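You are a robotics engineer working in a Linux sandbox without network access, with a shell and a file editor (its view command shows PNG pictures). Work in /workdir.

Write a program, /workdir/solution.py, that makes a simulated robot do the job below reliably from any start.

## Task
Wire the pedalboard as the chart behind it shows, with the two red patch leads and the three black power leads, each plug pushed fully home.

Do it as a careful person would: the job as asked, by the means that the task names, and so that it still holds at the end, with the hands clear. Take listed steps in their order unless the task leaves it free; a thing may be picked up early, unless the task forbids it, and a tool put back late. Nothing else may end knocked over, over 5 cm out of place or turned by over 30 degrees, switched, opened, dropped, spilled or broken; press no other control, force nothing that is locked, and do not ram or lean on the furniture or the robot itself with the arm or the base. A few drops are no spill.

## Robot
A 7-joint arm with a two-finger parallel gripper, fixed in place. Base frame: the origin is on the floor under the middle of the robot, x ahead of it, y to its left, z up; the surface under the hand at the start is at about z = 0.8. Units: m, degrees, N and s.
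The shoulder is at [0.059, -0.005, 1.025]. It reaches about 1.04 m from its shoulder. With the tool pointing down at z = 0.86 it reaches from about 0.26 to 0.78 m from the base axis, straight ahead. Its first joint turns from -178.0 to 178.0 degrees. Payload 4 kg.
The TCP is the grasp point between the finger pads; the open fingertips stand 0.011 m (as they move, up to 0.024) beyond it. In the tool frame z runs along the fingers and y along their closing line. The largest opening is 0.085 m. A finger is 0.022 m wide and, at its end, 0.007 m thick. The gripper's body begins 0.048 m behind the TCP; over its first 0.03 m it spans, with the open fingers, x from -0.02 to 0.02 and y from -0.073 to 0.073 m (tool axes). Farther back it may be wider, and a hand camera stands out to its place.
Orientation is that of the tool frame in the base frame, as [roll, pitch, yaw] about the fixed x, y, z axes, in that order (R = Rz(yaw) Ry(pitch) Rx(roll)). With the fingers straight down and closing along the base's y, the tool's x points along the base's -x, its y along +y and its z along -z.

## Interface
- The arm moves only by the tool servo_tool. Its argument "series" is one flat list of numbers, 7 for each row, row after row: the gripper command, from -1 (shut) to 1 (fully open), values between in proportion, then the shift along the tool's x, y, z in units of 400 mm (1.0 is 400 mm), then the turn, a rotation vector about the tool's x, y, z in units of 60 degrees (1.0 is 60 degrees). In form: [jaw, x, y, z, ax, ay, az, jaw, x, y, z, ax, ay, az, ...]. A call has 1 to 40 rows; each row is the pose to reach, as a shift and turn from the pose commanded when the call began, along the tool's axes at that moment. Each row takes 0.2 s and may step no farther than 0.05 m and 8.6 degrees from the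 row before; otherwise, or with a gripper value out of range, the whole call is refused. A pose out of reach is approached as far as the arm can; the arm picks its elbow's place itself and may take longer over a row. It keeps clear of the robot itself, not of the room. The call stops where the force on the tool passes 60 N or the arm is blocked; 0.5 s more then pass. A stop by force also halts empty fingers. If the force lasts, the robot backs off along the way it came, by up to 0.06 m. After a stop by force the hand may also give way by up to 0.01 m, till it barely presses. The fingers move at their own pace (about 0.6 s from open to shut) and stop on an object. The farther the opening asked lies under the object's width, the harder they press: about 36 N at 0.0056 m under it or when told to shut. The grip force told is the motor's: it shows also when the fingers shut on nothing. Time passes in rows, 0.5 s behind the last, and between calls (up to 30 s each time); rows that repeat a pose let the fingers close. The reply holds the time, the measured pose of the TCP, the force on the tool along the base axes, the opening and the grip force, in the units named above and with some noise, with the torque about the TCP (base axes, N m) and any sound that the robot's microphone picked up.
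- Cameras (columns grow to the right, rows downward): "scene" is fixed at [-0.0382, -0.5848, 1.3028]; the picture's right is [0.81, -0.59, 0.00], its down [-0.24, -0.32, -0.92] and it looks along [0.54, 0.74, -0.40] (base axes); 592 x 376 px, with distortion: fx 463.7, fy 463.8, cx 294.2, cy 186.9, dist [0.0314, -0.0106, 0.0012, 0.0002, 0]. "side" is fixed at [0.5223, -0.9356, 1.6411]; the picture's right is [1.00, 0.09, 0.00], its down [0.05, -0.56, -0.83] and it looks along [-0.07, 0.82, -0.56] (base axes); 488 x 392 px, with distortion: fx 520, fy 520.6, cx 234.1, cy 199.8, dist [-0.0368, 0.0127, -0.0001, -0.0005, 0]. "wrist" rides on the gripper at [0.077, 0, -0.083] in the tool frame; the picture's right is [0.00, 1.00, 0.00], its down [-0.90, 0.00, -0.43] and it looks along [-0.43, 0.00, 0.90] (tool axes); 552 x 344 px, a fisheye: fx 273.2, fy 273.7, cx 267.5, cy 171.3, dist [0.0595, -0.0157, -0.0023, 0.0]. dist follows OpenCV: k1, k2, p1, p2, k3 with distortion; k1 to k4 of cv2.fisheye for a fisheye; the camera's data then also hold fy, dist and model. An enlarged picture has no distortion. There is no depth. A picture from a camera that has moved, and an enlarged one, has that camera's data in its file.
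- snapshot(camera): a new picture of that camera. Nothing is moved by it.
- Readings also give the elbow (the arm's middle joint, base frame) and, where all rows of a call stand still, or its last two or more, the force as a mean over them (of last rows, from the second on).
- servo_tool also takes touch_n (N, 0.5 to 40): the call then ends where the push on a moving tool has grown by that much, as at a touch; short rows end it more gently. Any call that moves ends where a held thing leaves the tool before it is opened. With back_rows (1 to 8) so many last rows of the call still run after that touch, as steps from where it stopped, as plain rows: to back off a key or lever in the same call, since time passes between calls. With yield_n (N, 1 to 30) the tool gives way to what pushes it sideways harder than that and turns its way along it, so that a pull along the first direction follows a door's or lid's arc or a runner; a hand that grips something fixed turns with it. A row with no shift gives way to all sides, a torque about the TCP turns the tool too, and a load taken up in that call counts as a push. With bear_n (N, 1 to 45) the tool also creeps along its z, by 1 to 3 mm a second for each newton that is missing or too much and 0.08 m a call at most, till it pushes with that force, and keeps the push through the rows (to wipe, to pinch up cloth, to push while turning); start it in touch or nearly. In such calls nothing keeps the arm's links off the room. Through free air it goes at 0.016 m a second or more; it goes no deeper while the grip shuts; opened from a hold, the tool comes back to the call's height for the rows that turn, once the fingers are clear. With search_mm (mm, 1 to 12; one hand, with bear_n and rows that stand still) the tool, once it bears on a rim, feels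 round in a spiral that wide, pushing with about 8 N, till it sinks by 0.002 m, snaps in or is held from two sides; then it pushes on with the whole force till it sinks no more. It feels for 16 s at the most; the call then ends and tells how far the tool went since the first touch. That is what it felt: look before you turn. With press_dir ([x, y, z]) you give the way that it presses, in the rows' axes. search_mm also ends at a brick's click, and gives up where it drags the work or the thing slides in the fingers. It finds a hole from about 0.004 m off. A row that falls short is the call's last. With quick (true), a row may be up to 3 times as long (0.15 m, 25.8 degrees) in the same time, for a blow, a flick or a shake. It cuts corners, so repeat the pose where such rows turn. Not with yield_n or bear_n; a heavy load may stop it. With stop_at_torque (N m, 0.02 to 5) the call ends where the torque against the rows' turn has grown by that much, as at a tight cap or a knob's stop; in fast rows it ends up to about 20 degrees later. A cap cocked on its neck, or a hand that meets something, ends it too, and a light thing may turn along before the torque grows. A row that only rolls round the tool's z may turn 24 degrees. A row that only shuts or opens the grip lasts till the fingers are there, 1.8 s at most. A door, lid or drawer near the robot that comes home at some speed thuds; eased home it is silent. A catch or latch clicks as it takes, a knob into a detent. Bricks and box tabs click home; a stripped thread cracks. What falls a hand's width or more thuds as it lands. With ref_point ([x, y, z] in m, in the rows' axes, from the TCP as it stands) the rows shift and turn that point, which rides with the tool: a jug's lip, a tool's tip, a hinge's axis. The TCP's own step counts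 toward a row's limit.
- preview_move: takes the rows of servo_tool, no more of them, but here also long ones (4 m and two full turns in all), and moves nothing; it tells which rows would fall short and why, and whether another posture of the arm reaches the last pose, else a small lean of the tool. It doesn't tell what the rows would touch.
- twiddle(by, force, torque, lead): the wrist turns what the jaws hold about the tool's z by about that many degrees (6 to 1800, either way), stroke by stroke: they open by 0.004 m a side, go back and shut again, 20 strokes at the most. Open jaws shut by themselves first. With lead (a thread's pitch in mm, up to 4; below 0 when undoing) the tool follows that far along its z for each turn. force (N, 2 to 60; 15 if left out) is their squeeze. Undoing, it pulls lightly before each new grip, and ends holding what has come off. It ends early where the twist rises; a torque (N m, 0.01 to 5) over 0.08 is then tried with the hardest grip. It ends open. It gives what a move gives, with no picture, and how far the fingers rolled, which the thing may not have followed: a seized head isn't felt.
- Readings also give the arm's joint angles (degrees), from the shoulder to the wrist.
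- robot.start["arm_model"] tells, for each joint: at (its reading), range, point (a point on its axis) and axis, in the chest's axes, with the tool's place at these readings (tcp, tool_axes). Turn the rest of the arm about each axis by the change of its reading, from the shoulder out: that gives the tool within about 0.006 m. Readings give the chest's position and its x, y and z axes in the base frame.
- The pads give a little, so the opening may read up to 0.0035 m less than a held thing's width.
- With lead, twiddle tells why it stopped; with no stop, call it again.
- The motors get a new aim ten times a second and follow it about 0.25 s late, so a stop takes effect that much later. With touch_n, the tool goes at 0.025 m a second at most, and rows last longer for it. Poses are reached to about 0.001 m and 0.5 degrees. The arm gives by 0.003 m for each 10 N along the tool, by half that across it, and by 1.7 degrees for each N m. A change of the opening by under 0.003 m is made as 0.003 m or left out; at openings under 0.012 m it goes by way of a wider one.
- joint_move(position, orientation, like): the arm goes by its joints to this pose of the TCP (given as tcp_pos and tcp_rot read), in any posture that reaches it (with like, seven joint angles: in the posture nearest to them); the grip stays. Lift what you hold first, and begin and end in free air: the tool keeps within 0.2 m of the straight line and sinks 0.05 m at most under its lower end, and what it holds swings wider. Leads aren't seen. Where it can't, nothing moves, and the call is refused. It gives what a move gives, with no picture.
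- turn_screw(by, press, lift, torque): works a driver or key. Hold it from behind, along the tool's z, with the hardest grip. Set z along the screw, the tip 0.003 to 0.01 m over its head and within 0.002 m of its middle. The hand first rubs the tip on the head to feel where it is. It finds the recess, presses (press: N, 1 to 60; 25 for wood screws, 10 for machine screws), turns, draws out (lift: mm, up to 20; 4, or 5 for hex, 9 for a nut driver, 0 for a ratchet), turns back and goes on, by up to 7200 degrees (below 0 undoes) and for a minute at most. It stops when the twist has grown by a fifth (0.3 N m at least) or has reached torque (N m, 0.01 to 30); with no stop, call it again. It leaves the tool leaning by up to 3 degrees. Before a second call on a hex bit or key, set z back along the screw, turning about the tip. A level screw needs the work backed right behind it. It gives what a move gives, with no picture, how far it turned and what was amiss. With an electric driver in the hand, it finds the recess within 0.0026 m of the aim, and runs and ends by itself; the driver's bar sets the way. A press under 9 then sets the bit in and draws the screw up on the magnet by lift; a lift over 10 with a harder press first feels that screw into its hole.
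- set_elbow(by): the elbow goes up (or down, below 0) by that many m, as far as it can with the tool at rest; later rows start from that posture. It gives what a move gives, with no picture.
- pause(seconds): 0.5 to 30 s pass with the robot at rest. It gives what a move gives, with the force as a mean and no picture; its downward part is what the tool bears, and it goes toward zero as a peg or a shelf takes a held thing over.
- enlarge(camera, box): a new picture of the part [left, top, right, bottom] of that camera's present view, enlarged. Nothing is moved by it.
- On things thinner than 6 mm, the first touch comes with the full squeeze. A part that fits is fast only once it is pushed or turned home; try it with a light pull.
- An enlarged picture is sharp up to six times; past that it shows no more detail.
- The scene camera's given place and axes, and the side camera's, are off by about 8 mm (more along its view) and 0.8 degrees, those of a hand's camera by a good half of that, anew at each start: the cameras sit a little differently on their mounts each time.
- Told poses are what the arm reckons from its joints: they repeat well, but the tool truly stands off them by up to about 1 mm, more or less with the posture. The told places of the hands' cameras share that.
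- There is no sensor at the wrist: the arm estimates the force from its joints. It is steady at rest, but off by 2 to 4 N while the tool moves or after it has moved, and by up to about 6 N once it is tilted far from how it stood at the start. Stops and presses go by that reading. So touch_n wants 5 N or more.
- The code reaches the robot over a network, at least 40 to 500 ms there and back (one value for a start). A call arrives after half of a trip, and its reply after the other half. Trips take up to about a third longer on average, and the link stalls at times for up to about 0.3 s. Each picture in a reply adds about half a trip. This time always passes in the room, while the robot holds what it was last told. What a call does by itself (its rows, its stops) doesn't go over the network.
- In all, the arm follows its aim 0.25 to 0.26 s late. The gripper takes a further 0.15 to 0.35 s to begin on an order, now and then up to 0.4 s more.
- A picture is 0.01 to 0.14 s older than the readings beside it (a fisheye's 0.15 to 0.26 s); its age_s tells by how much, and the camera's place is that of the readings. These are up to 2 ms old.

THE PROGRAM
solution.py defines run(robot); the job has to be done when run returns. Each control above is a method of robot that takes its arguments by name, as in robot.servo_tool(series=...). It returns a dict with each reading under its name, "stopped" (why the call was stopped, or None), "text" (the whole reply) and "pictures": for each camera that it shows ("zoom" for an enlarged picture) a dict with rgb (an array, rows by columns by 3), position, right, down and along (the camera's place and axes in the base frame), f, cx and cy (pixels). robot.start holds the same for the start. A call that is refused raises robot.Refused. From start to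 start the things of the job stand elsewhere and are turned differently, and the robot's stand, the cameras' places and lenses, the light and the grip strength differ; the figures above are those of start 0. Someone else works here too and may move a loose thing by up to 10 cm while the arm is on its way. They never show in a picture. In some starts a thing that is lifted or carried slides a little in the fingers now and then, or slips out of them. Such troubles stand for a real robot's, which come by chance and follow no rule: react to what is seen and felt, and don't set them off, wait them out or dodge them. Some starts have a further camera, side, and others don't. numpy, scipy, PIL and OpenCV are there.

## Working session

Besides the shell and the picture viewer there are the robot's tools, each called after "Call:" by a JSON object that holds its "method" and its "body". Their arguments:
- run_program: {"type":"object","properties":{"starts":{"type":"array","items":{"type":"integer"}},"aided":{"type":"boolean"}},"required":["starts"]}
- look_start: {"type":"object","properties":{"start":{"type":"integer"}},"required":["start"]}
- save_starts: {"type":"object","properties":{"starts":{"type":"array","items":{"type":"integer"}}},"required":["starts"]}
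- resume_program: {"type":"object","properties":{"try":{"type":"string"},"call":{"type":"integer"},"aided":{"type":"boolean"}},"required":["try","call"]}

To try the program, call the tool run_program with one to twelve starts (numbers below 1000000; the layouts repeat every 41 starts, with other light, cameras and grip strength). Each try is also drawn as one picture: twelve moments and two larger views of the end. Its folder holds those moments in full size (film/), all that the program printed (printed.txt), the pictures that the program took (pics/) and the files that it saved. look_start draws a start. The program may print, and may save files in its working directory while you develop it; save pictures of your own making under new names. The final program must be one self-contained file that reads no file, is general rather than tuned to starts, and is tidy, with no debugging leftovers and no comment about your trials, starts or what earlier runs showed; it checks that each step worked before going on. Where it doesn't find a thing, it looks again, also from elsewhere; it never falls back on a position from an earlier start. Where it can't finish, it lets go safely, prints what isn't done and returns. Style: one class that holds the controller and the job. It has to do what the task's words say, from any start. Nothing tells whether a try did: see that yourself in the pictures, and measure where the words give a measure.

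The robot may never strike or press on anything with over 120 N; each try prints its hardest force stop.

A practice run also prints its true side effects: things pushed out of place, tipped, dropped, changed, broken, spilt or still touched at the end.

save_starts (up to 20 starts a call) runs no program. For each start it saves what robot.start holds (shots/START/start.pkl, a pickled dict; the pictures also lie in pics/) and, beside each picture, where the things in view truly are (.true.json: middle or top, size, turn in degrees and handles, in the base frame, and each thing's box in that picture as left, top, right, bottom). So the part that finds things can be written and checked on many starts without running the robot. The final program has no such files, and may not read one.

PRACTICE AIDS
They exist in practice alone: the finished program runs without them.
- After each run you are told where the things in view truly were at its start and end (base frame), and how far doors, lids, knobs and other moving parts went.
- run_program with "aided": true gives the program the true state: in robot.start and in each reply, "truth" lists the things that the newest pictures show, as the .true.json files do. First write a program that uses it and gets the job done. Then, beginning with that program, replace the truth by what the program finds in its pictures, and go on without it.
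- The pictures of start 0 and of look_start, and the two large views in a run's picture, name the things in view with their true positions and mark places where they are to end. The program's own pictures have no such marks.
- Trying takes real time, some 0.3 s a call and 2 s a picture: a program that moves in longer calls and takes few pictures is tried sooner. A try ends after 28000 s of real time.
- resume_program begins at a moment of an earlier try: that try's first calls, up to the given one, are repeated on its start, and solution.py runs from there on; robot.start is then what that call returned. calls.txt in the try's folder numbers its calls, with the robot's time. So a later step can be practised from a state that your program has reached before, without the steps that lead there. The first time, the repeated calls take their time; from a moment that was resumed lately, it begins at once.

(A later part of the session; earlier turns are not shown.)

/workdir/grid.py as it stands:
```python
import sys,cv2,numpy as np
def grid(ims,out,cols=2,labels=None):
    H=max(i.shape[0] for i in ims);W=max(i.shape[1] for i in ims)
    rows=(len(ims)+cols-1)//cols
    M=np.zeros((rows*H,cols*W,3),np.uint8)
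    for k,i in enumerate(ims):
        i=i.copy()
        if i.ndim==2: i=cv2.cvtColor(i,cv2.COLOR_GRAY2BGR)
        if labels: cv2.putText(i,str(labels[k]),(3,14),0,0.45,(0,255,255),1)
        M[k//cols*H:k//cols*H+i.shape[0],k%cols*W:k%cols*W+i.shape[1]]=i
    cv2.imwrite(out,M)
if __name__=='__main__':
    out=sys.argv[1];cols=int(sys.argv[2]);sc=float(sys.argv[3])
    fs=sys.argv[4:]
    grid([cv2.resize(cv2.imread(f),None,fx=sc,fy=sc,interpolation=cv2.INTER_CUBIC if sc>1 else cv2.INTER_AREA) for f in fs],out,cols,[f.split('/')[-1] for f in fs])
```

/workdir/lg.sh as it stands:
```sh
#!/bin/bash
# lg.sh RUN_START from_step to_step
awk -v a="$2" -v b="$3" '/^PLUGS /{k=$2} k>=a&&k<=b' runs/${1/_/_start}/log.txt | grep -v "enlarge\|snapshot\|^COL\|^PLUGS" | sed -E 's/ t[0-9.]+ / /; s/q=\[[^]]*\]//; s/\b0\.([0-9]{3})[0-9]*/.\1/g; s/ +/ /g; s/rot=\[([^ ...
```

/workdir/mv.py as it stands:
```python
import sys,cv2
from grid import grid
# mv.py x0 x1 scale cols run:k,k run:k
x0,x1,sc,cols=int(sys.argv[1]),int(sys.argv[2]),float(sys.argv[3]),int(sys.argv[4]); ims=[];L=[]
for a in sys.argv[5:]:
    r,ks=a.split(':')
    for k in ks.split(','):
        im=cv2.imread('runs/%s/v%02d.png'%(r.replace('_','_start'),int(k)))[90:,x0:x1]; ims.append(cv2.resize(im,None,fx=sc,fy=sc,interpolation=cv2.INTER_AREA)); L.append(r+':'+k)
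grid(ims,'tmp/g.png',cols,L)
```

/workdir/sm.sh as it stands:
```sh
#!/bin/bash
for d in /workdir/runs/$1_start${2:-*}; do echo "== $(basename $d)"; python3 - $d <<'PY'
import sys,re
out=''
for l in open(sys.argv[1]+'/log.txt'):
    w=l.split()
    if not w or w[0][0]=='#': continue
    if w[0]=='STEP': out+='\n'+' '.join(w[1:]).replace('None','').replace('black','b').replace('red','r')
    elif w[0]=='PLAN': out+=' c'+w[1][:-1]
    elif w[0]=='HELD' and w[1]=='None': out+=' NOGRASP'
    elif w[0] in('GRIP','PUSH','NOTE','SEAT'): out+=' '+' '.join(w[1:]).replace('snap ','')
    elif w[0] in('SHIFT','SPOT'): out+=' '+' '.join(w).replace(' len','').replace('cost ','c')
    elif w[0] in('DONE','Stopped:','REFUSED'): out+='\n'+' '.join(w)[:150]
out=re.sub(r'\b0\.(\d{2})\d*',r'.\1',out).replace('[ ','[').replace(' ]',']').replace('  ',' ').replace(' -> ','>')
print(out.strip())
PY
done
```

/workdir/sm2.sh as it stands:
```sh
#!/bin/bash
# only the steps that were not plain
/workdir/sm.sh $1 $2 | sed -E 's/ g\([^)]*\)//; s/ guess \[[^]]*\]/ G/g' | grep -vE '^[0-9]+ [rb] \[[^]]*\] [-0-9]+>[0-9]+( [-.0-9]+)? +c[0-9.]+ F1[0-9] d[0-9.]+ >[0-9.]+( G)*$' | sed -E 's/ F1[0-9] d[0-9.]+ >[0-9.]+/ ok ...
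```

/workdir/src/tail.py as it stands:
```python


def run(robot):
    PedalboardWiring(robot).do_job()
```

Call:
{"method": "run_program", "body": {"starts": [96,110,94,63,79,75]}}

```text
start 96: the program ran to its end; ended at 912 s after 373 calls; force stops 0; side effects: none; picture: runs/035_start96/film.png
truly, at the start (base frame, m): red patch lead middle [0.349, 0.464, 0.808]; patch plug middle [0.443, 0.388, 0.807], turned 74.0 degrees; patch plug middle [0.462, 0.432, 0.807], turned -161.0 degrees; red patch lead middle [0.65, 0.212, 0.803]; patch plug middle [0.557, 0.287, 0.807], turned -158.0 degrees; patch plug middle [0.594, 0.317, 0.807], turned -165.0 degrees; black power lead middle [0.229, 0.612, 0.802]; power plug middle [0.287, 0.516, 0.805], turned -170.0 degrees; power plug middle [0.322, 0.549, 0.805], turned 116.0 degrees; black power lead middle [0.334, 0.32, 0.801]; power plug middle [0.281, 0.418, 0.805], turned 16.0 degrees; power plug middle [0.327, 0.431, 0.805], turned 16.0 degrees; black power lead middle [0.615, 0.121, 0.802]; power plug middle [0.527, 0.189, 0.805], turned -149.0 degrees; power plug middle [0.563, 0.22, 0.805], turned 60.0 degrees
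truly, at the end (base frame, m): red patch lead middle [0.335, 0.452, 0.827]; patch plug middle [0.441, 0.508, 0.849], turned -46.0 degrees; patch plug middle [0.395, 0.551, 0.849], turned 139.0 degrees; red patch lead middle [0.495, 0.32, 0.828]; patch plug middle [0.487, 0.466, 0.849], turned 110.0 degrees; patch plug middle [0.642, 0.321, 0.849], turned 135.0 degrees; black power lead middle [0.388, 0.421, 0.836]; power plug middle [0.534, 0.412, 0.849], turned 141.0 degrees; power plug middle [0.368, 0.567, 0.849], turned 142.0 degrees; black power lead middle [0.44, 0.359, 0.826]; power plug middle [0.459, 0.482, 0.849], turned -40.0 degrees; power plug middle [0.559, 0.388, 0.849], turned 120.0 degrees; black power lead middle [0.552, 0.251, 0.826]; power plug middle [0.585, 0.364, 0.849], turned -41.0 degrees; power plug middle [0.66, 0.294, 0.849], turned -40.0 degrees; pedalboard middle [0.563, 0.483, 0.845], turned -43.0 degrees

start 110: the program ran to its end; ended at 991 s after 444 calls; force stops 0; side effects: none; picture: runs/035_start110/film.png
truly, at the start (base frame, m): red patch lead middle [0.351, 0.526, 0.803]; patch plug middle [0.411, 0.423, 0.807], turned 141.0 degrees; patch plug middle [0.447, 0.455, 0.807], turned -149.0 degrees; red patch lead middle [0.613, 0.303, 0.803]; patch plug middle [0.498, 0.336, 0.807], turned -134.0 degrees; patch plug middle [0.52, 0.378, 0.807], turned -142.0 degrees; black power lead middle [0.139, 0.581, 0.802]; power plug middle [0.197, 0.486, 0.805], turned -148.0 degrees; power plug middle [0.232, 0.519, 0.805], turned 64.0 degrees; black power lead middle [0.383, 0.444, 0.802]; power plug middle [0.295, 0.513, 0.805], turned -151.0 degrees; power plug middle [0.332, 0.543, 0.805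], turned 52.0 degrees; black power lead middle [0.54, 0.178, 0.802]; power plug middle [0.446, 0.239, 0.805], turned -144.0 degrees; power plug middle [0.48, 0.273, 0.805], turned 67.0 degrees
truly, at the end (base frame, m): red patch lead middle [0.311, 0.491, 0.83]; patch plug middle [0.412, 0.554, 0.849], turned -66.0 degrees; patch plug middle [0.365, 0.597, 0.849], turned 140.0 degrees; red patch lead middle [0.471, 0.364, 0.829]; patch plug middle [0.457, 0.512, 0.849], turned -29.0 degrees; patch plug middle [0.614, 0.368, 0.849], turned 135.0 degrees; black power lead middle [0.361, 0.472, 0.834]; power plug middle [0.505, 0.459, 0.849], turned -47.0 degrees; power plug middle [0.337, 0.613, 0.849], turned -45.0 degrees; black power lead middle [0.408, 0.411, 0.826]; power plug middle [0.429, 0.528, 0.849], turned -25.0 degrees; power plug middle [0.53, 0.435, 0.849], turned -41.0 degrees; black power lead middle [0.524, 0.299, 0.826]; power plug middle [0.557, 0.411, 0.849], turned -40.0 degrees; power plug middle [0.632, 0.342, 0.849], turned 76.0 degrees; pedalboard middle [0.534, 0.531, 0.845], turned -43.0 degrees

start 94: the program ran to its end; ended at 894 s after 407 calls; force stops 0; side effects: none; picture: runs/035_start94/film.png
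truly, at the start (base frame, m): red patch lead middle [0.216, 0.576, 0.803]; patch plug middle [0.288, 0.481, 0.807], turned 148.0 degrees; patch plug middle [0.32, 0.517, 0.807], turned -142.0 degrees; red patch lead middle [0.502, 0.318, 0.804]; patch plug middle [0.389, 0.358, 0.807], turned -120.0 degrees; patch plug middle [0.414, 0.399, 0.807], turned -122.0 degrees; black power lead middle [0.113, 0.586, 0.802]; power plug middle [0.164, 0.486, 0.805], turned -151.0 degrees; power plug middle [0.201, 0.516, 0.805], turned 135.0 degrees; black power lead middle [0.355, 0.321, 0.802]; power plug middle [0.259, 0.378, 0.805], turned -144.0 degrees; power plug middle [0.292, 0.413, 0.805], turned 60.0 degrees; black power lead middle [0.534, 0.236, 0.802]; power plug middle [0.442, 0.297, 0.805], turned -144.0 degrees; power plug middle [0.475, 0.332, 0.805], turned 63.0 degrees
truly, at the end (base frame, m): red patch lead middle [0.207, 0.541, 0.826]; patch plug middle [0.312, 0.594, 0.849], turned -96.0 degrees; patch plug middle [0.27, 0.641, 0.849], turned 134.0 degrees; red patch lead middle [0.348, 0.402, 0.829]; patch plug middle [0.353, 0.548, 0.849], turned 130.0 degrees; patch plug middle [0.494, 0.389, 0.849], turned 129.0 degrees; black power lead middle [0.249, 0.514, 0.834]; power plug middle [0.395, 0.49, 0.849], turned -51.0 degrees; power plug middle [0.244, 0.659, 0.849], turned -50.0 degrees; black power lead middle [0.296, 0.447, 0.824]; power plug middle [0.327, 0.566, 0.849], turned -45.0 degrees; power plug middle [0.418, 0.463, 0.849], turned -34.0 degrees; black power lead middle [0.396, 0.331, 0.826]; power plug middle [0.442, 0.437, 0.849], turned -41.0 degrees; power plug middle [0.51, 0.36, 0.849], turned 126.0 degrees; pedalboard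 middle [0.431, 0.558, 0.845], turned -48.0 degrees

start 63: the program ran to its end; ended at 1064 s after 495 calls; force stops 0; side effects: none; picture: runs/035_start63/film.png
truly, at the start (base frame, m): red patch lead middle [0.457, 0.175, 0.803]; patch plug middle [0.464, 0.055, 0.807], turned 82.0 degrees; patch plug middle [0.51, 0.069, 0.807], turned -171.0 degrees; red patch lead middle [0.496, -0.224, 0.803]; patch plug middle [0.452, -0.113, 0.807], turned 173.0 degrees; patch plug middle [0.5, -0.105, 0.807], turned 165.0 degrees; black power lead middle [0.402, 0.33, 0.802]; power plug middle [0.343, 0.235, 0.805], turned 149.0 degrees; power plug middle [0.388, 0.219, 0.805], turned 3.0 degrees; black power lead middle [0.41, 0.035, 0.802]; power plug middle [0.381, 0.143, 0.805], turned 169.0 degrees; power plug middle [0.429, 0.146, 0.805], turned 14.0 degrees; black power lead middle [0.372, -0.325, 0.802]; power plug middle [0.358, -0.214, 0.805], turned 166.0 degrees; power plug middle [0.406, -0.218, 0.805], turned 15.0 degrees; pedalboard middle [0.608, 0.026, 0.845], turned -89.0 degrees
truly, at the end (base frame, m): red patch lead middle [0.426, 0.164, 0.827]; patch plug middle [0.541, 0.13, 0.849], turned -91.0 degrees; patch plug middle [0.54, 0.193, 0.849], turned 96.0 degrees; red patch lead middle [0.445, -0.039, 0.827]; patch plug middle [0.542, 0.068, 0.849], turned -72.0 degrees; patch plug middle [0.547, -0.144, 0.849], turned 89.0 degrees; black power lead middle [0.441, 0.108, 0.839]; power plug middle [0.536, -0.003, 0.849], turned -91.0 degrees; power plug middle [0.532, 0.224, 0.849], turned 147.0 degrees; black power lead middle [0.436, 0.026, 0.834]; power plug middle [0.534, 0.099, 0.849], turned 88.0 degrees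; power plug middle [0.537, -0.038, 0.849], turned 84.0 degrees; black power lead middle [0.434, -0.125, 0.825]; power plug middle [0.538, -0.073, 0.849], turned 81.0 degrees; power plug middle [0.54, -0.176, 0.849], turned 83.0 degrees; pedalboard middle [0.608, 0.026, 0.845], turned -89.0 degrees

start 79: the program ran to its end; ended at 848 s after 406 calls; force stops 0; side effects: none; picture: runs/035_start79/film.png
truly, at the start (base frame, m): red patch lead middle [0.263, 0.509, 0.803]; patch plug middle [0.303, 0.397, 0.807], turned 131.0 degrees; patch plug middle [0.344, 0.422, 0.807], turned -159.0 degrees; red patch lead middle [0.528, 0.157, 0.803]; patch plug middle [0.433, 0.234, 0.807], turned -156.0 degrees; patch plug middle [0.473, 0.261, 0.807], turned -166.0 degrees; black power lead middle [0.147, 0.491, 0.802]; power plug middle [0.184, 0.386, 0.805], turned -159.0 degrees; power plug middle [0.225, 0.411, 0.805], turned 127.0 degrees; black power lead middle [0.357, 0.239, 0.802]; power plug middle [0.267, 0.305, 0.805], turned -147.0 degrees; power plug middle [0.303, 0.337, 0.805], turned 67.0 degrees; black power lead middle [0.532, -0.007, 0.802]; power plug middle [0.48, 0.092, 0.805], turned 15.0 degrees; power plug middle [0.527, 0.104, 0.805], turned 15.0 degrees
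truly, at the end (base frame, m): red patch lead middle [0.285, 0.381, 0.826]; patch plug middle [0.389, 0.436, 0.849], turned -68.0 degrees; patch plug middle [0.346, 0.482, 0.849], turned 136.0 degrees; red patch lead middle [0.433, 0.244, 0.827]; patch plug middle [0.432, 0.391, 0.849], turned -42.0 degrees; patch plug middle [0.577, 0.236, 0.849], turned 131.0 degrees; black power lead middle [0.331, 0.352, 0.835]; power plug middle [0.475, 0.334, 0.849], turned 133.0 degrees; power plug middle [0.319, 0.5, 0.849], turned 135.0 degrees; black power lead middle [0.376, 0.289, 0.83]; power plug middle [0.405, 0.409, 0.849], turned -36.0 degrees; power plug middle [0.499, 0.309, 0.849], turned -3.0 degrees; black power lead middle [0.482, 0.175, 0.825]; power plug middle [0.523, 0.283, 0.849], turned -43.0 degrees; power plug middle [0.594, 0.209, 0.849], turned 130.0 degrees; pedalboard middle [0.509, 0.404, 0.845], turned -47.0 degrees

start 75: the program ran to its end; ended at 1046 s after 476 calls; force stops 0; side effects: none; picture: runs/035_start75/film.png
truly, at the start (base frame, m): red patch lead middle [0.267, 0.475, 0.803]; patch plug middle [0.326, 0.371, 0.807], turned 80.0 degrees; patch plug middle [0.357, 0.399, 0.807], turned -153.0 degrees; red patch lead middle [0.512, 0.231, 0.803]; patch plug middle [0.408, 0.291, 0.807], turned -148.0 degrees; patch plug middle [0.44, 0.327, 0.807], turned -155.0 degrees; black power lead middle [0.186, 0.507, 0.802]; power plug middle [0.198, 0.397, 0.805], turned 173.0 degrees; power plug middle [0.213, 0.404, 0.805], turned 16.0 degrees; black power lead middle [0.382, 0.146, 0.802]; power plug middle [0.315, 0.235, 0.805], turned 26.0 degrees; power plug middle [0.359, 0.255, 0.805], turned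 27.0 degrees; black power lead middle [0.547, 0.07, 0.802]; power plug middle [0.448, 0.121, 0.805], turned -144.0 degrees; power plug middle [0.479, 0.158, 0.805], turned 68.0 degrees; pedalboard middle [0.472, 0.429, 0.845], turned -45.0 degrees
truly, at the end (base frame, m): red patch lead middle [0.259, 0.396, 0.829]; patch plug middle [0.353, 0.461, 0.849], turned -73.0 degrees; patch plug middle [0.309, 0.507, 0.849], turned 137.0 degrees; red patch lead middle [0.397, 0.271, 0.829]; patch plug middle [0.396, 0.417, 0.849], turned -42.0 degrees; patch plug middle [0.544, 0.264, 0.849], turned 132.0 degrees; black power lead middle [0.291, 0.387, 0.835]; power plug middle [0.44, 0.361, 0.849], turned 133.0 degrees; power plug middle [0.282, 0.524, 0.849], turned -75.0 degrees; black power lead middle [0.355, 0.307, 0.823]; power plug middle [0.369, 0.434, 0.849], turned -37.0 degrees; power plug middle [0.465, 0.335, 0.849], turned 131.0 degrees; black power lead middle [0.45, 0.2, 0.826]; power plug middle [0.489, 0.31, 0.849], turned 97.0 degrees; power plug middle [0.56, 0.237, 0.849], turned 128.0 degrees; pedalboard middle [0.473, 0.431, 0.845], turned -46.0 degrees
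```

```bash
cd /workdir && ./sm2.sh 035
```

```text
== 035_start110
1 WAY [-.11 .16] SHIFT .17 back .02
3 r [-.15 .25] 60>2 c1.7 SPOT [-.09 .28] 50 SHIFT .05 back .02 nopinch
4 r [-.15 .25] 74>2 c1.0 DRAWn ok
12 b [-.17 .16] -101>1 c1.6 nose SPOT [-.10 .22] 63 SHIFT .03 back .05 nopinch
13 b [-.17 .01] -141>1 nomeasure SPOT [-.09 .22] 61 SHIFT .06 back .11 held
14 b [-.07 .20] -32>1 c0.0 DRAW ok
DONE 10 444
== 035_start63
1 WAY [-.16 .12] SHIFT .17 back .02
3 r [-.15 -.14] -76>9 c0.7 SPOT [-.11 -.19] -63 SHIFT .06 back .02
7 r [-.08 .04] -73>3 .28 c0.8 nose SPOT [-.15 .05] -73 SHIFT .03 back .06
9 r [-.13 .01] -68>3 c0.0 nose SPOT [-.15 .03] -64 SHIFT .01 back .04
11 b [-.10 .04] 85>7 c0.4 DRAW ok G
12 b [-.36 .01] 179>4 HAUL SHIFT .12 back .17 held
15 b [-.17 .18] 1>1 nomeasure
16 b [-.16 .18] 5>1 c2.0 nose SPOT [-.09 .22] 61 SHIFT .02 back .02
DONE 10 495
== 035_start75
1 WAY [-.15 .16] SHIFT .17 back .02
3 r [-.13 .26] 60>2 c1.0 SPOT [-.18 .30] 82 SHIFT .06 back .02
4 r [-.17 0.3] 85>2 c1.0 ok located [1.1 2.2 -0.6]
8 b [-.09 -.20] -42>10 c0.0 DRAW ok
10 b [-.12 -.04] -27>7 nomeasure
11 b [-.12 -.04] -28>7 c0.6 DRAW ok
12 b [-.11 .19] -92>1 c0.0 DRAW search ok G
13 b [-.37 .17] -179>6 HAUL SHIFT .13 back .02 held
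14 b [-.13 -.01] -105>6 c1.1 nose SPOT [-.18 .06] -79 SHIFT .04 back .10
DONE 10 476
== 035_start79
2 r [-.13 -.12] -70>9 c0.0 DRAW ok
3 b [-.13 .09] 88>7 c0.0 DRAW ok G
4 b [-.36 .00] -178>4 HAUL SHIFT .12 back .17
5 b [-.04 .07] 13>4 c10.3 SPOT [-.10 .06] 44 SHIFT .01 back .02
DONE 10 406
== 035_start94
1 WAY [-.13 .12] SHIFT .17 back .02 RISESTOP RISESTOP
11 b [-.05 -.18] -19>10 c1.9 SPOT [-.08 -.22] -39 SHIFT .04 back .02
DONE 10 407
== 035_start96
1 WAY [-.13 .13] SHIFT .14 back .02
DONE 10 373
```

```bash
cd /workdir; python3 mv.py 200 900 0.5 3 035_79:3,4,5 035_63:11,12,15 035_75:10,12,13 035_110:11,12,13; ./lg.sh 035_94 1 1 | tail -12 | head -9 | cut -c1-120
```

```text
 #44 s2 b=[-.161 .378 .033] r-135.4 F=[1.1, -2.7, 0.2] op=.060 {'mean force': [0.37, -1.98, 0.82]}
 #45 s22 {T7.0} b=[-.161 .378 .038] r-135.4 F=[-0.1, -1.4, 2.4] op=.060 stopped in row 3: the force on the tool changed 
 #46 s5 b=[-.161 .378 .033] r-135.4 F=[-1.2, 1.1, 1.9] op=.060 {'mean force': [-1.28, 0.97, 1.81]}
 #47 s2 b=[-.160 .373 .029] r-135.1 F=[4.2, -8.3, -0.1] op=.083 {'mean force': [2.1, -4.99, 0.74]}
NOTE RISESTOP
 #48 s23 {T7.0} b=[-.158 .372 .035 ] r-135.3 F=[1.3, -1.7, 4.1] op=.085 stopped in row 4: the force on the tool changed 
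 #49 s5 b=[-.158 .372 .031] r-135.4 F=[1.7, -1.9, 4.6] op=.085 {'mean force': [1.63, -1.84, 4.56]}
 #50 s2 b=[-.159 .373 .029] r-135.0 F=[-0.9, 0.1, 2.1] op=.035 {'mean force': [0.14, -0.57, 2.92]}
 #51 s22 {T7.0} b=[-0.17 .362 .129] r-135.0 F=[1.4, 0.7, 1.6] op=.035 
```

View /workdir/tmp/g.png

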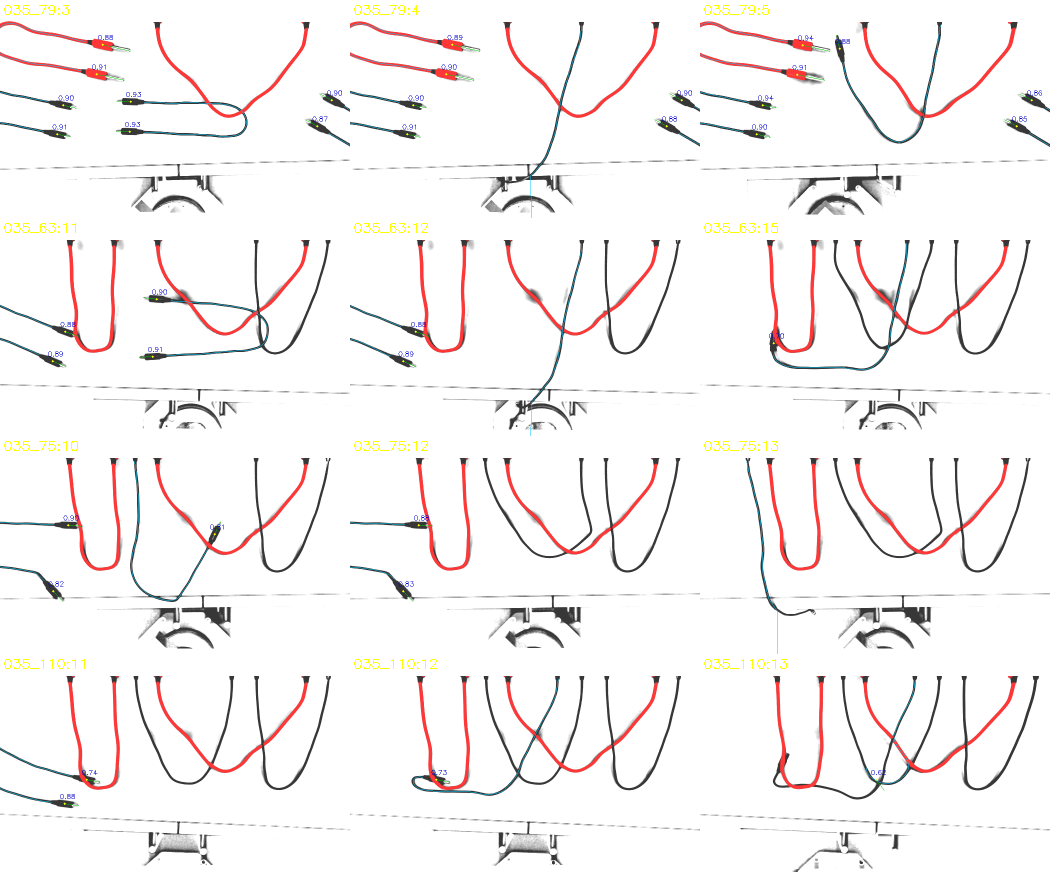

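```bash
cd /workdir && wc -l src/*.py && cat build.sh && cat src/00_head.py src/10_motion.py src/20_camera.py
```

```text
   87 src/00_head.py
  135 src/10_motion.py
   78 src/20_camera.py
  143 src/30_board.py
   55 src/40_chart.py
  305 src/50_leads.py
  205 src/60_grasp.py
  153 src/65_shift.py
   78 src/67_inhand.py
  180 src/70_insert.py
  260 src/80_job.py
    4 src/tail.py
 1683 total
#!/bin/bash
# usage: build.sh [dev file]
cd /workdir
cat src/[0-9]*.py > solution.py
if [ -n "$1" ]; then cat devlog.py "$1" >> solution.py; else cat src/tail.py >> solution.py; fi
python3 -m py_compile solution.py && wc -l solution.py
"""Wires a pedalboard as the chart behind it shows.

Lengths are in metres and angles in degrees. A pose is [x, y, z, heading, tilt, roll] in the base
frame: heading is the way a held plug points (the hand camera rides behind it), tilt swings the
fingers toward the heading and roll turns them about it. The board frame has its origin on the table
under the middle of the socket faces, x into the pedals and y to the left.
"""
from itertools import combinations, product
from types import SimpleNamespace

import cv2
import numpy as np
from scipy.optimize import least_squares
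from scipy.spatial.transform import Rotation

FINGERS_DOWN = np.diag([-1.0, 1.0, -1.0])
UP = np.array([0.0, 0.0, 1.0])

# The pedalboard, from left to right.
SOCKET_NAMES = ['TUNER IN', 'TUNER 9V', 'TUNER OUT', 'DRIVE IN', 'DRIVE 9V', 'DRIVE OUT',
                'POWER 1', 'POWER 2', 'POWER 3', 'ECHO IN', 'ECHO 9V', 'ECHO OUT']
SOCKET_Y = np.array([0.2302, 0.1995, 0.1688, 0.1057, 0.0750, 0.0443,
                     -0.0274, -0.0622, -0.0970, -0.1688, -0.1995, -0.2302])
SOCKET_COLOUR = ['red', 'black', 'red'] * 2 + ['black'] * 3 + ['red', 'black', 'red']
SOCKET_HEIGHT = 0.049
BOARD_HALF_LENGTH = 0.265
PEDALS_HALF_LENGTH = 0.252
BOARD_DEPTH = 0.12
TABLE_DEPTH = 0.235
TABLE_LIP = 0.017
WALL_X = 0.16

# The plugs: lengths from the tip backward, the diameters, and the rim of the matching socket.
PLUGS = {
    'red': SimpleNamespace(shaft=0.030, body=0.030, boot=0.010, width=0.014, boot_widths=(0.0084, 0.0060),
                           cable=0.005, rim=0.0037, grip=0.049, grip_shifts=(0, -0.002, 0.004), bow=0.17,
                           contrast=0.6, push=18),
    'black': SimpleNamespace(shaft=0.0095, body=0.0245, boot=0.010, width=0.011, boot_widths=(0.0084, 0.0060),
                             cable=0.0036, rim=0.0032, grip=0.028, grip_shifts=(0, -0.003, 0.003), bow=0.12,
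                             contrast=0.25, push=15),
}

CABLE_LENGTH = 0.345
FULL_OPENING = 0.085
FINGER_REACH = 0.0242
FINGER_WIDTH = 0.022
ARM_REACH = 0.728
WRIST_TO_TCP = 0.3095
TRAVEL_HEIGHT = 0.13
CLEAR_HEIGHT = 0.09
FAR_STANDOFF = 0.055
STANDOFF = 0.02
PULL_LIMIT = 7.0
MOST_TRIES = 10


class Unfinished(Exception):
    """The job can't be carried on."""


class PedalboardWiring:
    """The controller and the job."""

    def __init__(self, robot):
        self.robot = robot
        self.pose = np.zeros(6)
        self.snapped = False
        self.note(robot.start)
        self.aim = self.pose
        self.jaw = 1.0
        self.table = 0.8
        self.board = np.zeros(3)
        self.wrist = robot.start['pictures']['wrist']
        self.wrist_place = self.axes.T @ (np.array(self.wrist['position']) - self.pose[:3])
        self.wrist_axes = self.axes.T @ self.camera_axes(self.wrist)
        self.wrist_error = np.zeros(6)
        self.seam = None
        self.board_look = None
        self.board_in_doubt = False
        self.chart = []
        self.filled = {}
        self.remembered = []
        self.bad_spots = []
        self.tried_spots = []
        self.cleared = []
        self.reseated = []

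    # ------------------------------------------------------------------ moving

    @staticmethod
    def rotation(pose):
        angles = [pose[3], -pose[4], pose[5]]
        return Rotation.from_euler('ZYX', angles, degrees=True).as_matrix() @ FINGERS_DOWN

    @staticmethod
    def direction(heading):
        return np.array([np.cos(np.radians(heading)), np.sin(np.radians(heading)), 0.0])

    @staticmethod
    def wrap(angle, middle=0.0):
        return (angle - middle + 180.0) % 360.0 - 180.0 + middle

    def note(self, reply):
        """Takes the readings of a reply over."""
        self.reading = reply
        self.snapped |= 'snap' in str(reply.get('heard'))
        self.axes = Rotation.from_euler('xyz', reply['tcp_rot'], degrees=True).as_matrix()
        yaw, pitch, roll = Rotation.from_matrix(self.axes @ FINGERS_DOWN).as_euler('ZYX', degrees=True)
        self.pose = np.array([*reply['tcp_pos'], self.wrap(yaw, self.pose[3]), -pitch, roll])

    def servo(self, poses, **options):
        """One call of the servo, with a row for each pose."""
        series, axes = [], self.rotation(self.aim)
        for pose in poses:
            shift = axes.T @ (pose[:3] - self.aim[:3])
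            turn = Rotation.from_matrix(axes.T @ self.rotation(pose)).as_rotvec(degrees=True)
            series += [self.jaw, *(shift / 0.4), *(turn / 60.0)]
        reply = self.robot.servo_tool(series=[float(value) for value in series], **options)
        self.pose[3] = (self.pose[3] + poses[-1][3]) / 2
        self.note(reply)
        # The commanded pose isn't told. After a free move it lies between the one asked and the one reached.
        free = not reply['stopped'] and np.linalg.norm(self.pose[:3] - poses[-1][:3]) < 0.002
        self.aim = 0.6 * poses[-1] + 0.4 * self.pose if free else self.pose
        return reply

    def move(self, *waypoints, step=0.04, turn=7.5, **options):
        """Goes through the waypoints in straight lines and tells whether it arrived."""
        poses, last = [], self.aim
        for waypoint in waypoints:
            change = np.asarray(waypoint, float) - last
            count = max(1, int(np.ceil(max(np.linalg.norm(change[:3]) / step,
                                           np.linalg.norm(change[3:]) / turn))))
            poses += [last + change * (k + 1) / count for k in range(count)]
            last = poses[-1]
        poses += [last] * (1 if options else 4)
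        while poses:
            count = 1
            while count < min(40, len(poses)) and abs(poses[count][3] - self.pose[3]) < 150:
                count += 1
            part, poses = poses[:count], poses[count:]
            reply = self.servo(part, **options)
            if reply['stopped'] or not self.is_at(part[-1]):
                return False
        return True

    def is_at(self, pose):
        return (np.linalg.norm(self.pose[:3] - pose[:3]) < 0.006
                and np.abs(self.pose[3:] - pose[3:]).max() < 3.0)

    def set_opening(self, opening):
        """Sets the opening that the next move asks for."""
        self.jaw = float(np.clip(2 * opening / FULL_OPENING - 1, -1, 1))

    def tool_for(self, joints):
        """The tool's position and axes at the given joint angles."""
        model = self.robot.start['arm_model']
        turn, shift = np.eye(3), np.zeros(3)
        for axis, point, at, angle in zip(model['axis'], model['point'], model['at'], joints):
            step = Rotation.from_rotvec(np.multiply(axis, angle - at), degrees=True).as_matrix()
            shift = shift + turn @ (point - step @ point)
            turn = turn @ step
        position = turn @ model['tcp'] + shift + self.robot.start['chest position']
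        return position, turn @ np.transpose(model['tool_axes'])

    def take_posture(self, joints, pose=None):
        """Goes by the joints to a posture, or to a pose in the posture nearest to it."""
        position, axes = self.tool_for(joints) if pose is None else (pose[:3], self.rotation(pose))
        try:
            reply = self.robot.joint_move(
                position=[float(value) for value in position],
                orientation=Rotation.from_matrix(axes).as_euler('xyz', degrees=True).tolist(),
                like=[float(angle) for angle in joints])
        except self.robot.Refused:
            return False
        self.pose[3] = self.board[2]
        self.note(reply)
        self.aim = self.pose
        return not reply['stopped'] and np.linalg.norm(self.pose[:3] - position) < 0.02

    def bearing(self, point):
        """The way to a point as seen from the arm's first joint."""
        offset = point[:2] - self.shoulder()[:2]
        return np.degrees(np.arctan2(offset[1], offset[0]))

    def shoulder(self):
        points, chest = self.robot.start['arm_model']['point'], self.robot.start['chest position']
        return np.array([points[0][0], points[0][1], points[1][2]]) + chest

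    def turn_wrist_over(self, bearing):
        """Folds the arm so that the wrist can turn over, which brings the camera behind the fingers."""
        joints = self.reading['joint angles']
        folded = [bearing, -18, 0, 126, 0, 20, np.clip(joints[6], -150, 150)]
        if not self.take_posture(folded):
            self.take_posture(np.add(joints, folded) / 2)
            self.take_posture(folded)
        if not self.look_ahead(bearing):
            raise Unfinished('the wrist could not be turned over')

    def look_ahead(self, bearing):
        """Raises the hand so that its camera sees the table and the wall behind it."""
        return self.take_posture([bearing, -20, 0, 122, -165, -16, -14])

    def take_working_posture(self, pose):
        """Goes to a pose with the elbow on the right, where the hand can turn far both ways."""
        joints = [self.bearing(pose) - 48, 26, -72, 91, -155, -81, -26]
        if not self.take_posture(joints, pose):
            if not (self.take_posture(joints) and self.move(pose)):
                raise Unfinished('the arm could not take its working posture')

    def to_base(self, point, board=None):
        """Board coordinates to base coordinates."""
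        x, y, heading = self.board if board is None else board
        turn = Rotation.from_euler('z', heading, degrees=True).as_matrix()
        return np.asarray(point, float) @ turn.T + [x, y, self.table]

    def to_board(self, point):
        turn = Rotation.from_euler('z', self.board[2], degrees=True).as_matrix()
        return (np.asarray(point, float)[..., :3] - [*self.board[:2], self.table]) @ turn

    def board_pose(self, x, y, height, heading=0.0, tilt=0.0):
        return np.array([*self.to_base([x, y, height]), self.board[2] + heading, tilt, 0.0])

    # ------------------------------------------------------------------ cameras

    @staticmethod
    def camera_axes(picture):
        return np.column_stack([picture['right'], picture['down'], picture['along']])

    def corrected(self, picture, error):
        """The hand camera's picture with the error of its mount taken out."""
        told = picture.get('told', picture)
        axes = self.camera_axes(told)
        right, down, along = (axes @ Rotation.from_rotvec(error[3:]).as_matrix()).T
        return dict(told, told=told, position=told['position'] + axes @ error[:3],
                    right=right, down=down, along=along)

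    def project(self, picture, points):
        """The pixels at which points appear."""
        local = (np.asarray(points, float) - picture['position']) @ self.camera_axes(picture)
        x, y, z = np.moveaxis(local, -1, 0)
        if picture.get('model') == 'fisheye':
            radius = np.hypot(x, y) + 1e-12
            angle = np.arctan2(radius, z)
            scale = angle * np.polyval([*picture['dist'][::-1], 1], angle ** 2) / radius
            x, y = x * scale, y * scale
        else:
            x, y = x / np.maximum(z, 1e-3), y / np.maximum(z, 1e-3)
            if 'dist' in picture:
                k1, k2, p1, p2, k3 = picture['dist']
                r2 = np.minimum(x * x + y * y, 1.5)
                scale = np.polyval([k3, k2, k1, 1], r2)
                x, y = (x * scale + 2 * p1 * x * y + p2 * (r2 + 2 * x * x),
                        y * scale + 2 * p2 * x * y + p1 * (r2 + 2 * y * y))
        return np.stack([picture['f'] * x + picture['cx'],
                         picture.get('fy', picture['f']) * y + picture['cy']], -1)

    def rectify(self, picture, origin, across, down, columns, rows):
        """What a picture shows of a plane, and which part of that plane it covers."""
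        grid = (origin + np.arange(columns)[None, :, None] * across
                + np.arange(rows)[:, None, None] * down)
        pixels = self.project(picture, grid).astype(np.float32)
        height, width = picture['rgb'].shape[:2]
        covered = ((pixels > 0.5) & (pixels < [width - 1.5, height - 1.5])).all(-1)
        image = cv2.remap(picture['rgb'], pixels[..., 0], pixels[..., 1], cv2.INTER_LINEAR,
                          borderMode=cv2.BORDER_REPLICATE)
        return image, covered

    def snapshot(self):
        return self.corrected(self.robot.snapshot(camera='wrist')['pictures']['wrist'], self.wrist_error)

    def zoom(self, points):
        """An enlarged picture from the hand camera that takes in the points."""
        right, down, along = (self.axes @ self.wrist_axes).T
        view = self.corrected(dict(self.wrist, position=self.pose[:3] + self.axes @ self.wrist_place,
                                   right=right, down=down, along=along), self.wrist_error)
        axes = self.camera_axes(view)
        local = (np.asarray(points, float) - view['position']) @ axes
        slopes = local[:, :2] / np.maximum(local[:, 2:], 0.01)
        middle, half = (slopes.min(0) + slopes.max(0)) / 2, np.ptp(slopes, axis=0).max() / 2
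        # The box is squared up round its middle, so a flat one through the middle is enough.
        (left, row), (right, other_row) = self.project(view, view['position'] + np.array(
            [[middle[0] - half, middle[1], 1], [middle[0] + half, middle[1], 1]]) @ axes.T)
        height, width = view['rgb'].shape[:2]
        left, row = np.clip(left, 0, width - 40), np.clip((row + other_row) / 2, 10, height - 10)
        box = [int(value) for value in (left, row - 10, np.clip(right, left + 40, width), row + 10)]
        return self.corrected(self.robot.enlarge(camera='wrist', box=box)['pictures']['zoom'], self.wrist_error)

    @staticmethod
    def white_balanced(image):
        """The image as floats, scaled so that its bright grey parts read one."""
        pixels = image.reshape(-1, 3)[::7].astype(np.float32) + 1
        value = pixels.mean(1)
        grey = (value >= np.percentile(value, 55)) & (np.ptp(pixels, axis=1) < 0.45 * value)
        return image.astype(np.float32) / np.median(pixels[grey] if grey.any() else pixels, axis=0)

    @staticmethod
    def disc(diameter):
        size = max(1, int(round(diameter)) | 1)
        return cv2.getStructuringElement(cv2.MORPH_ELLIPSE, (size, size))
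```

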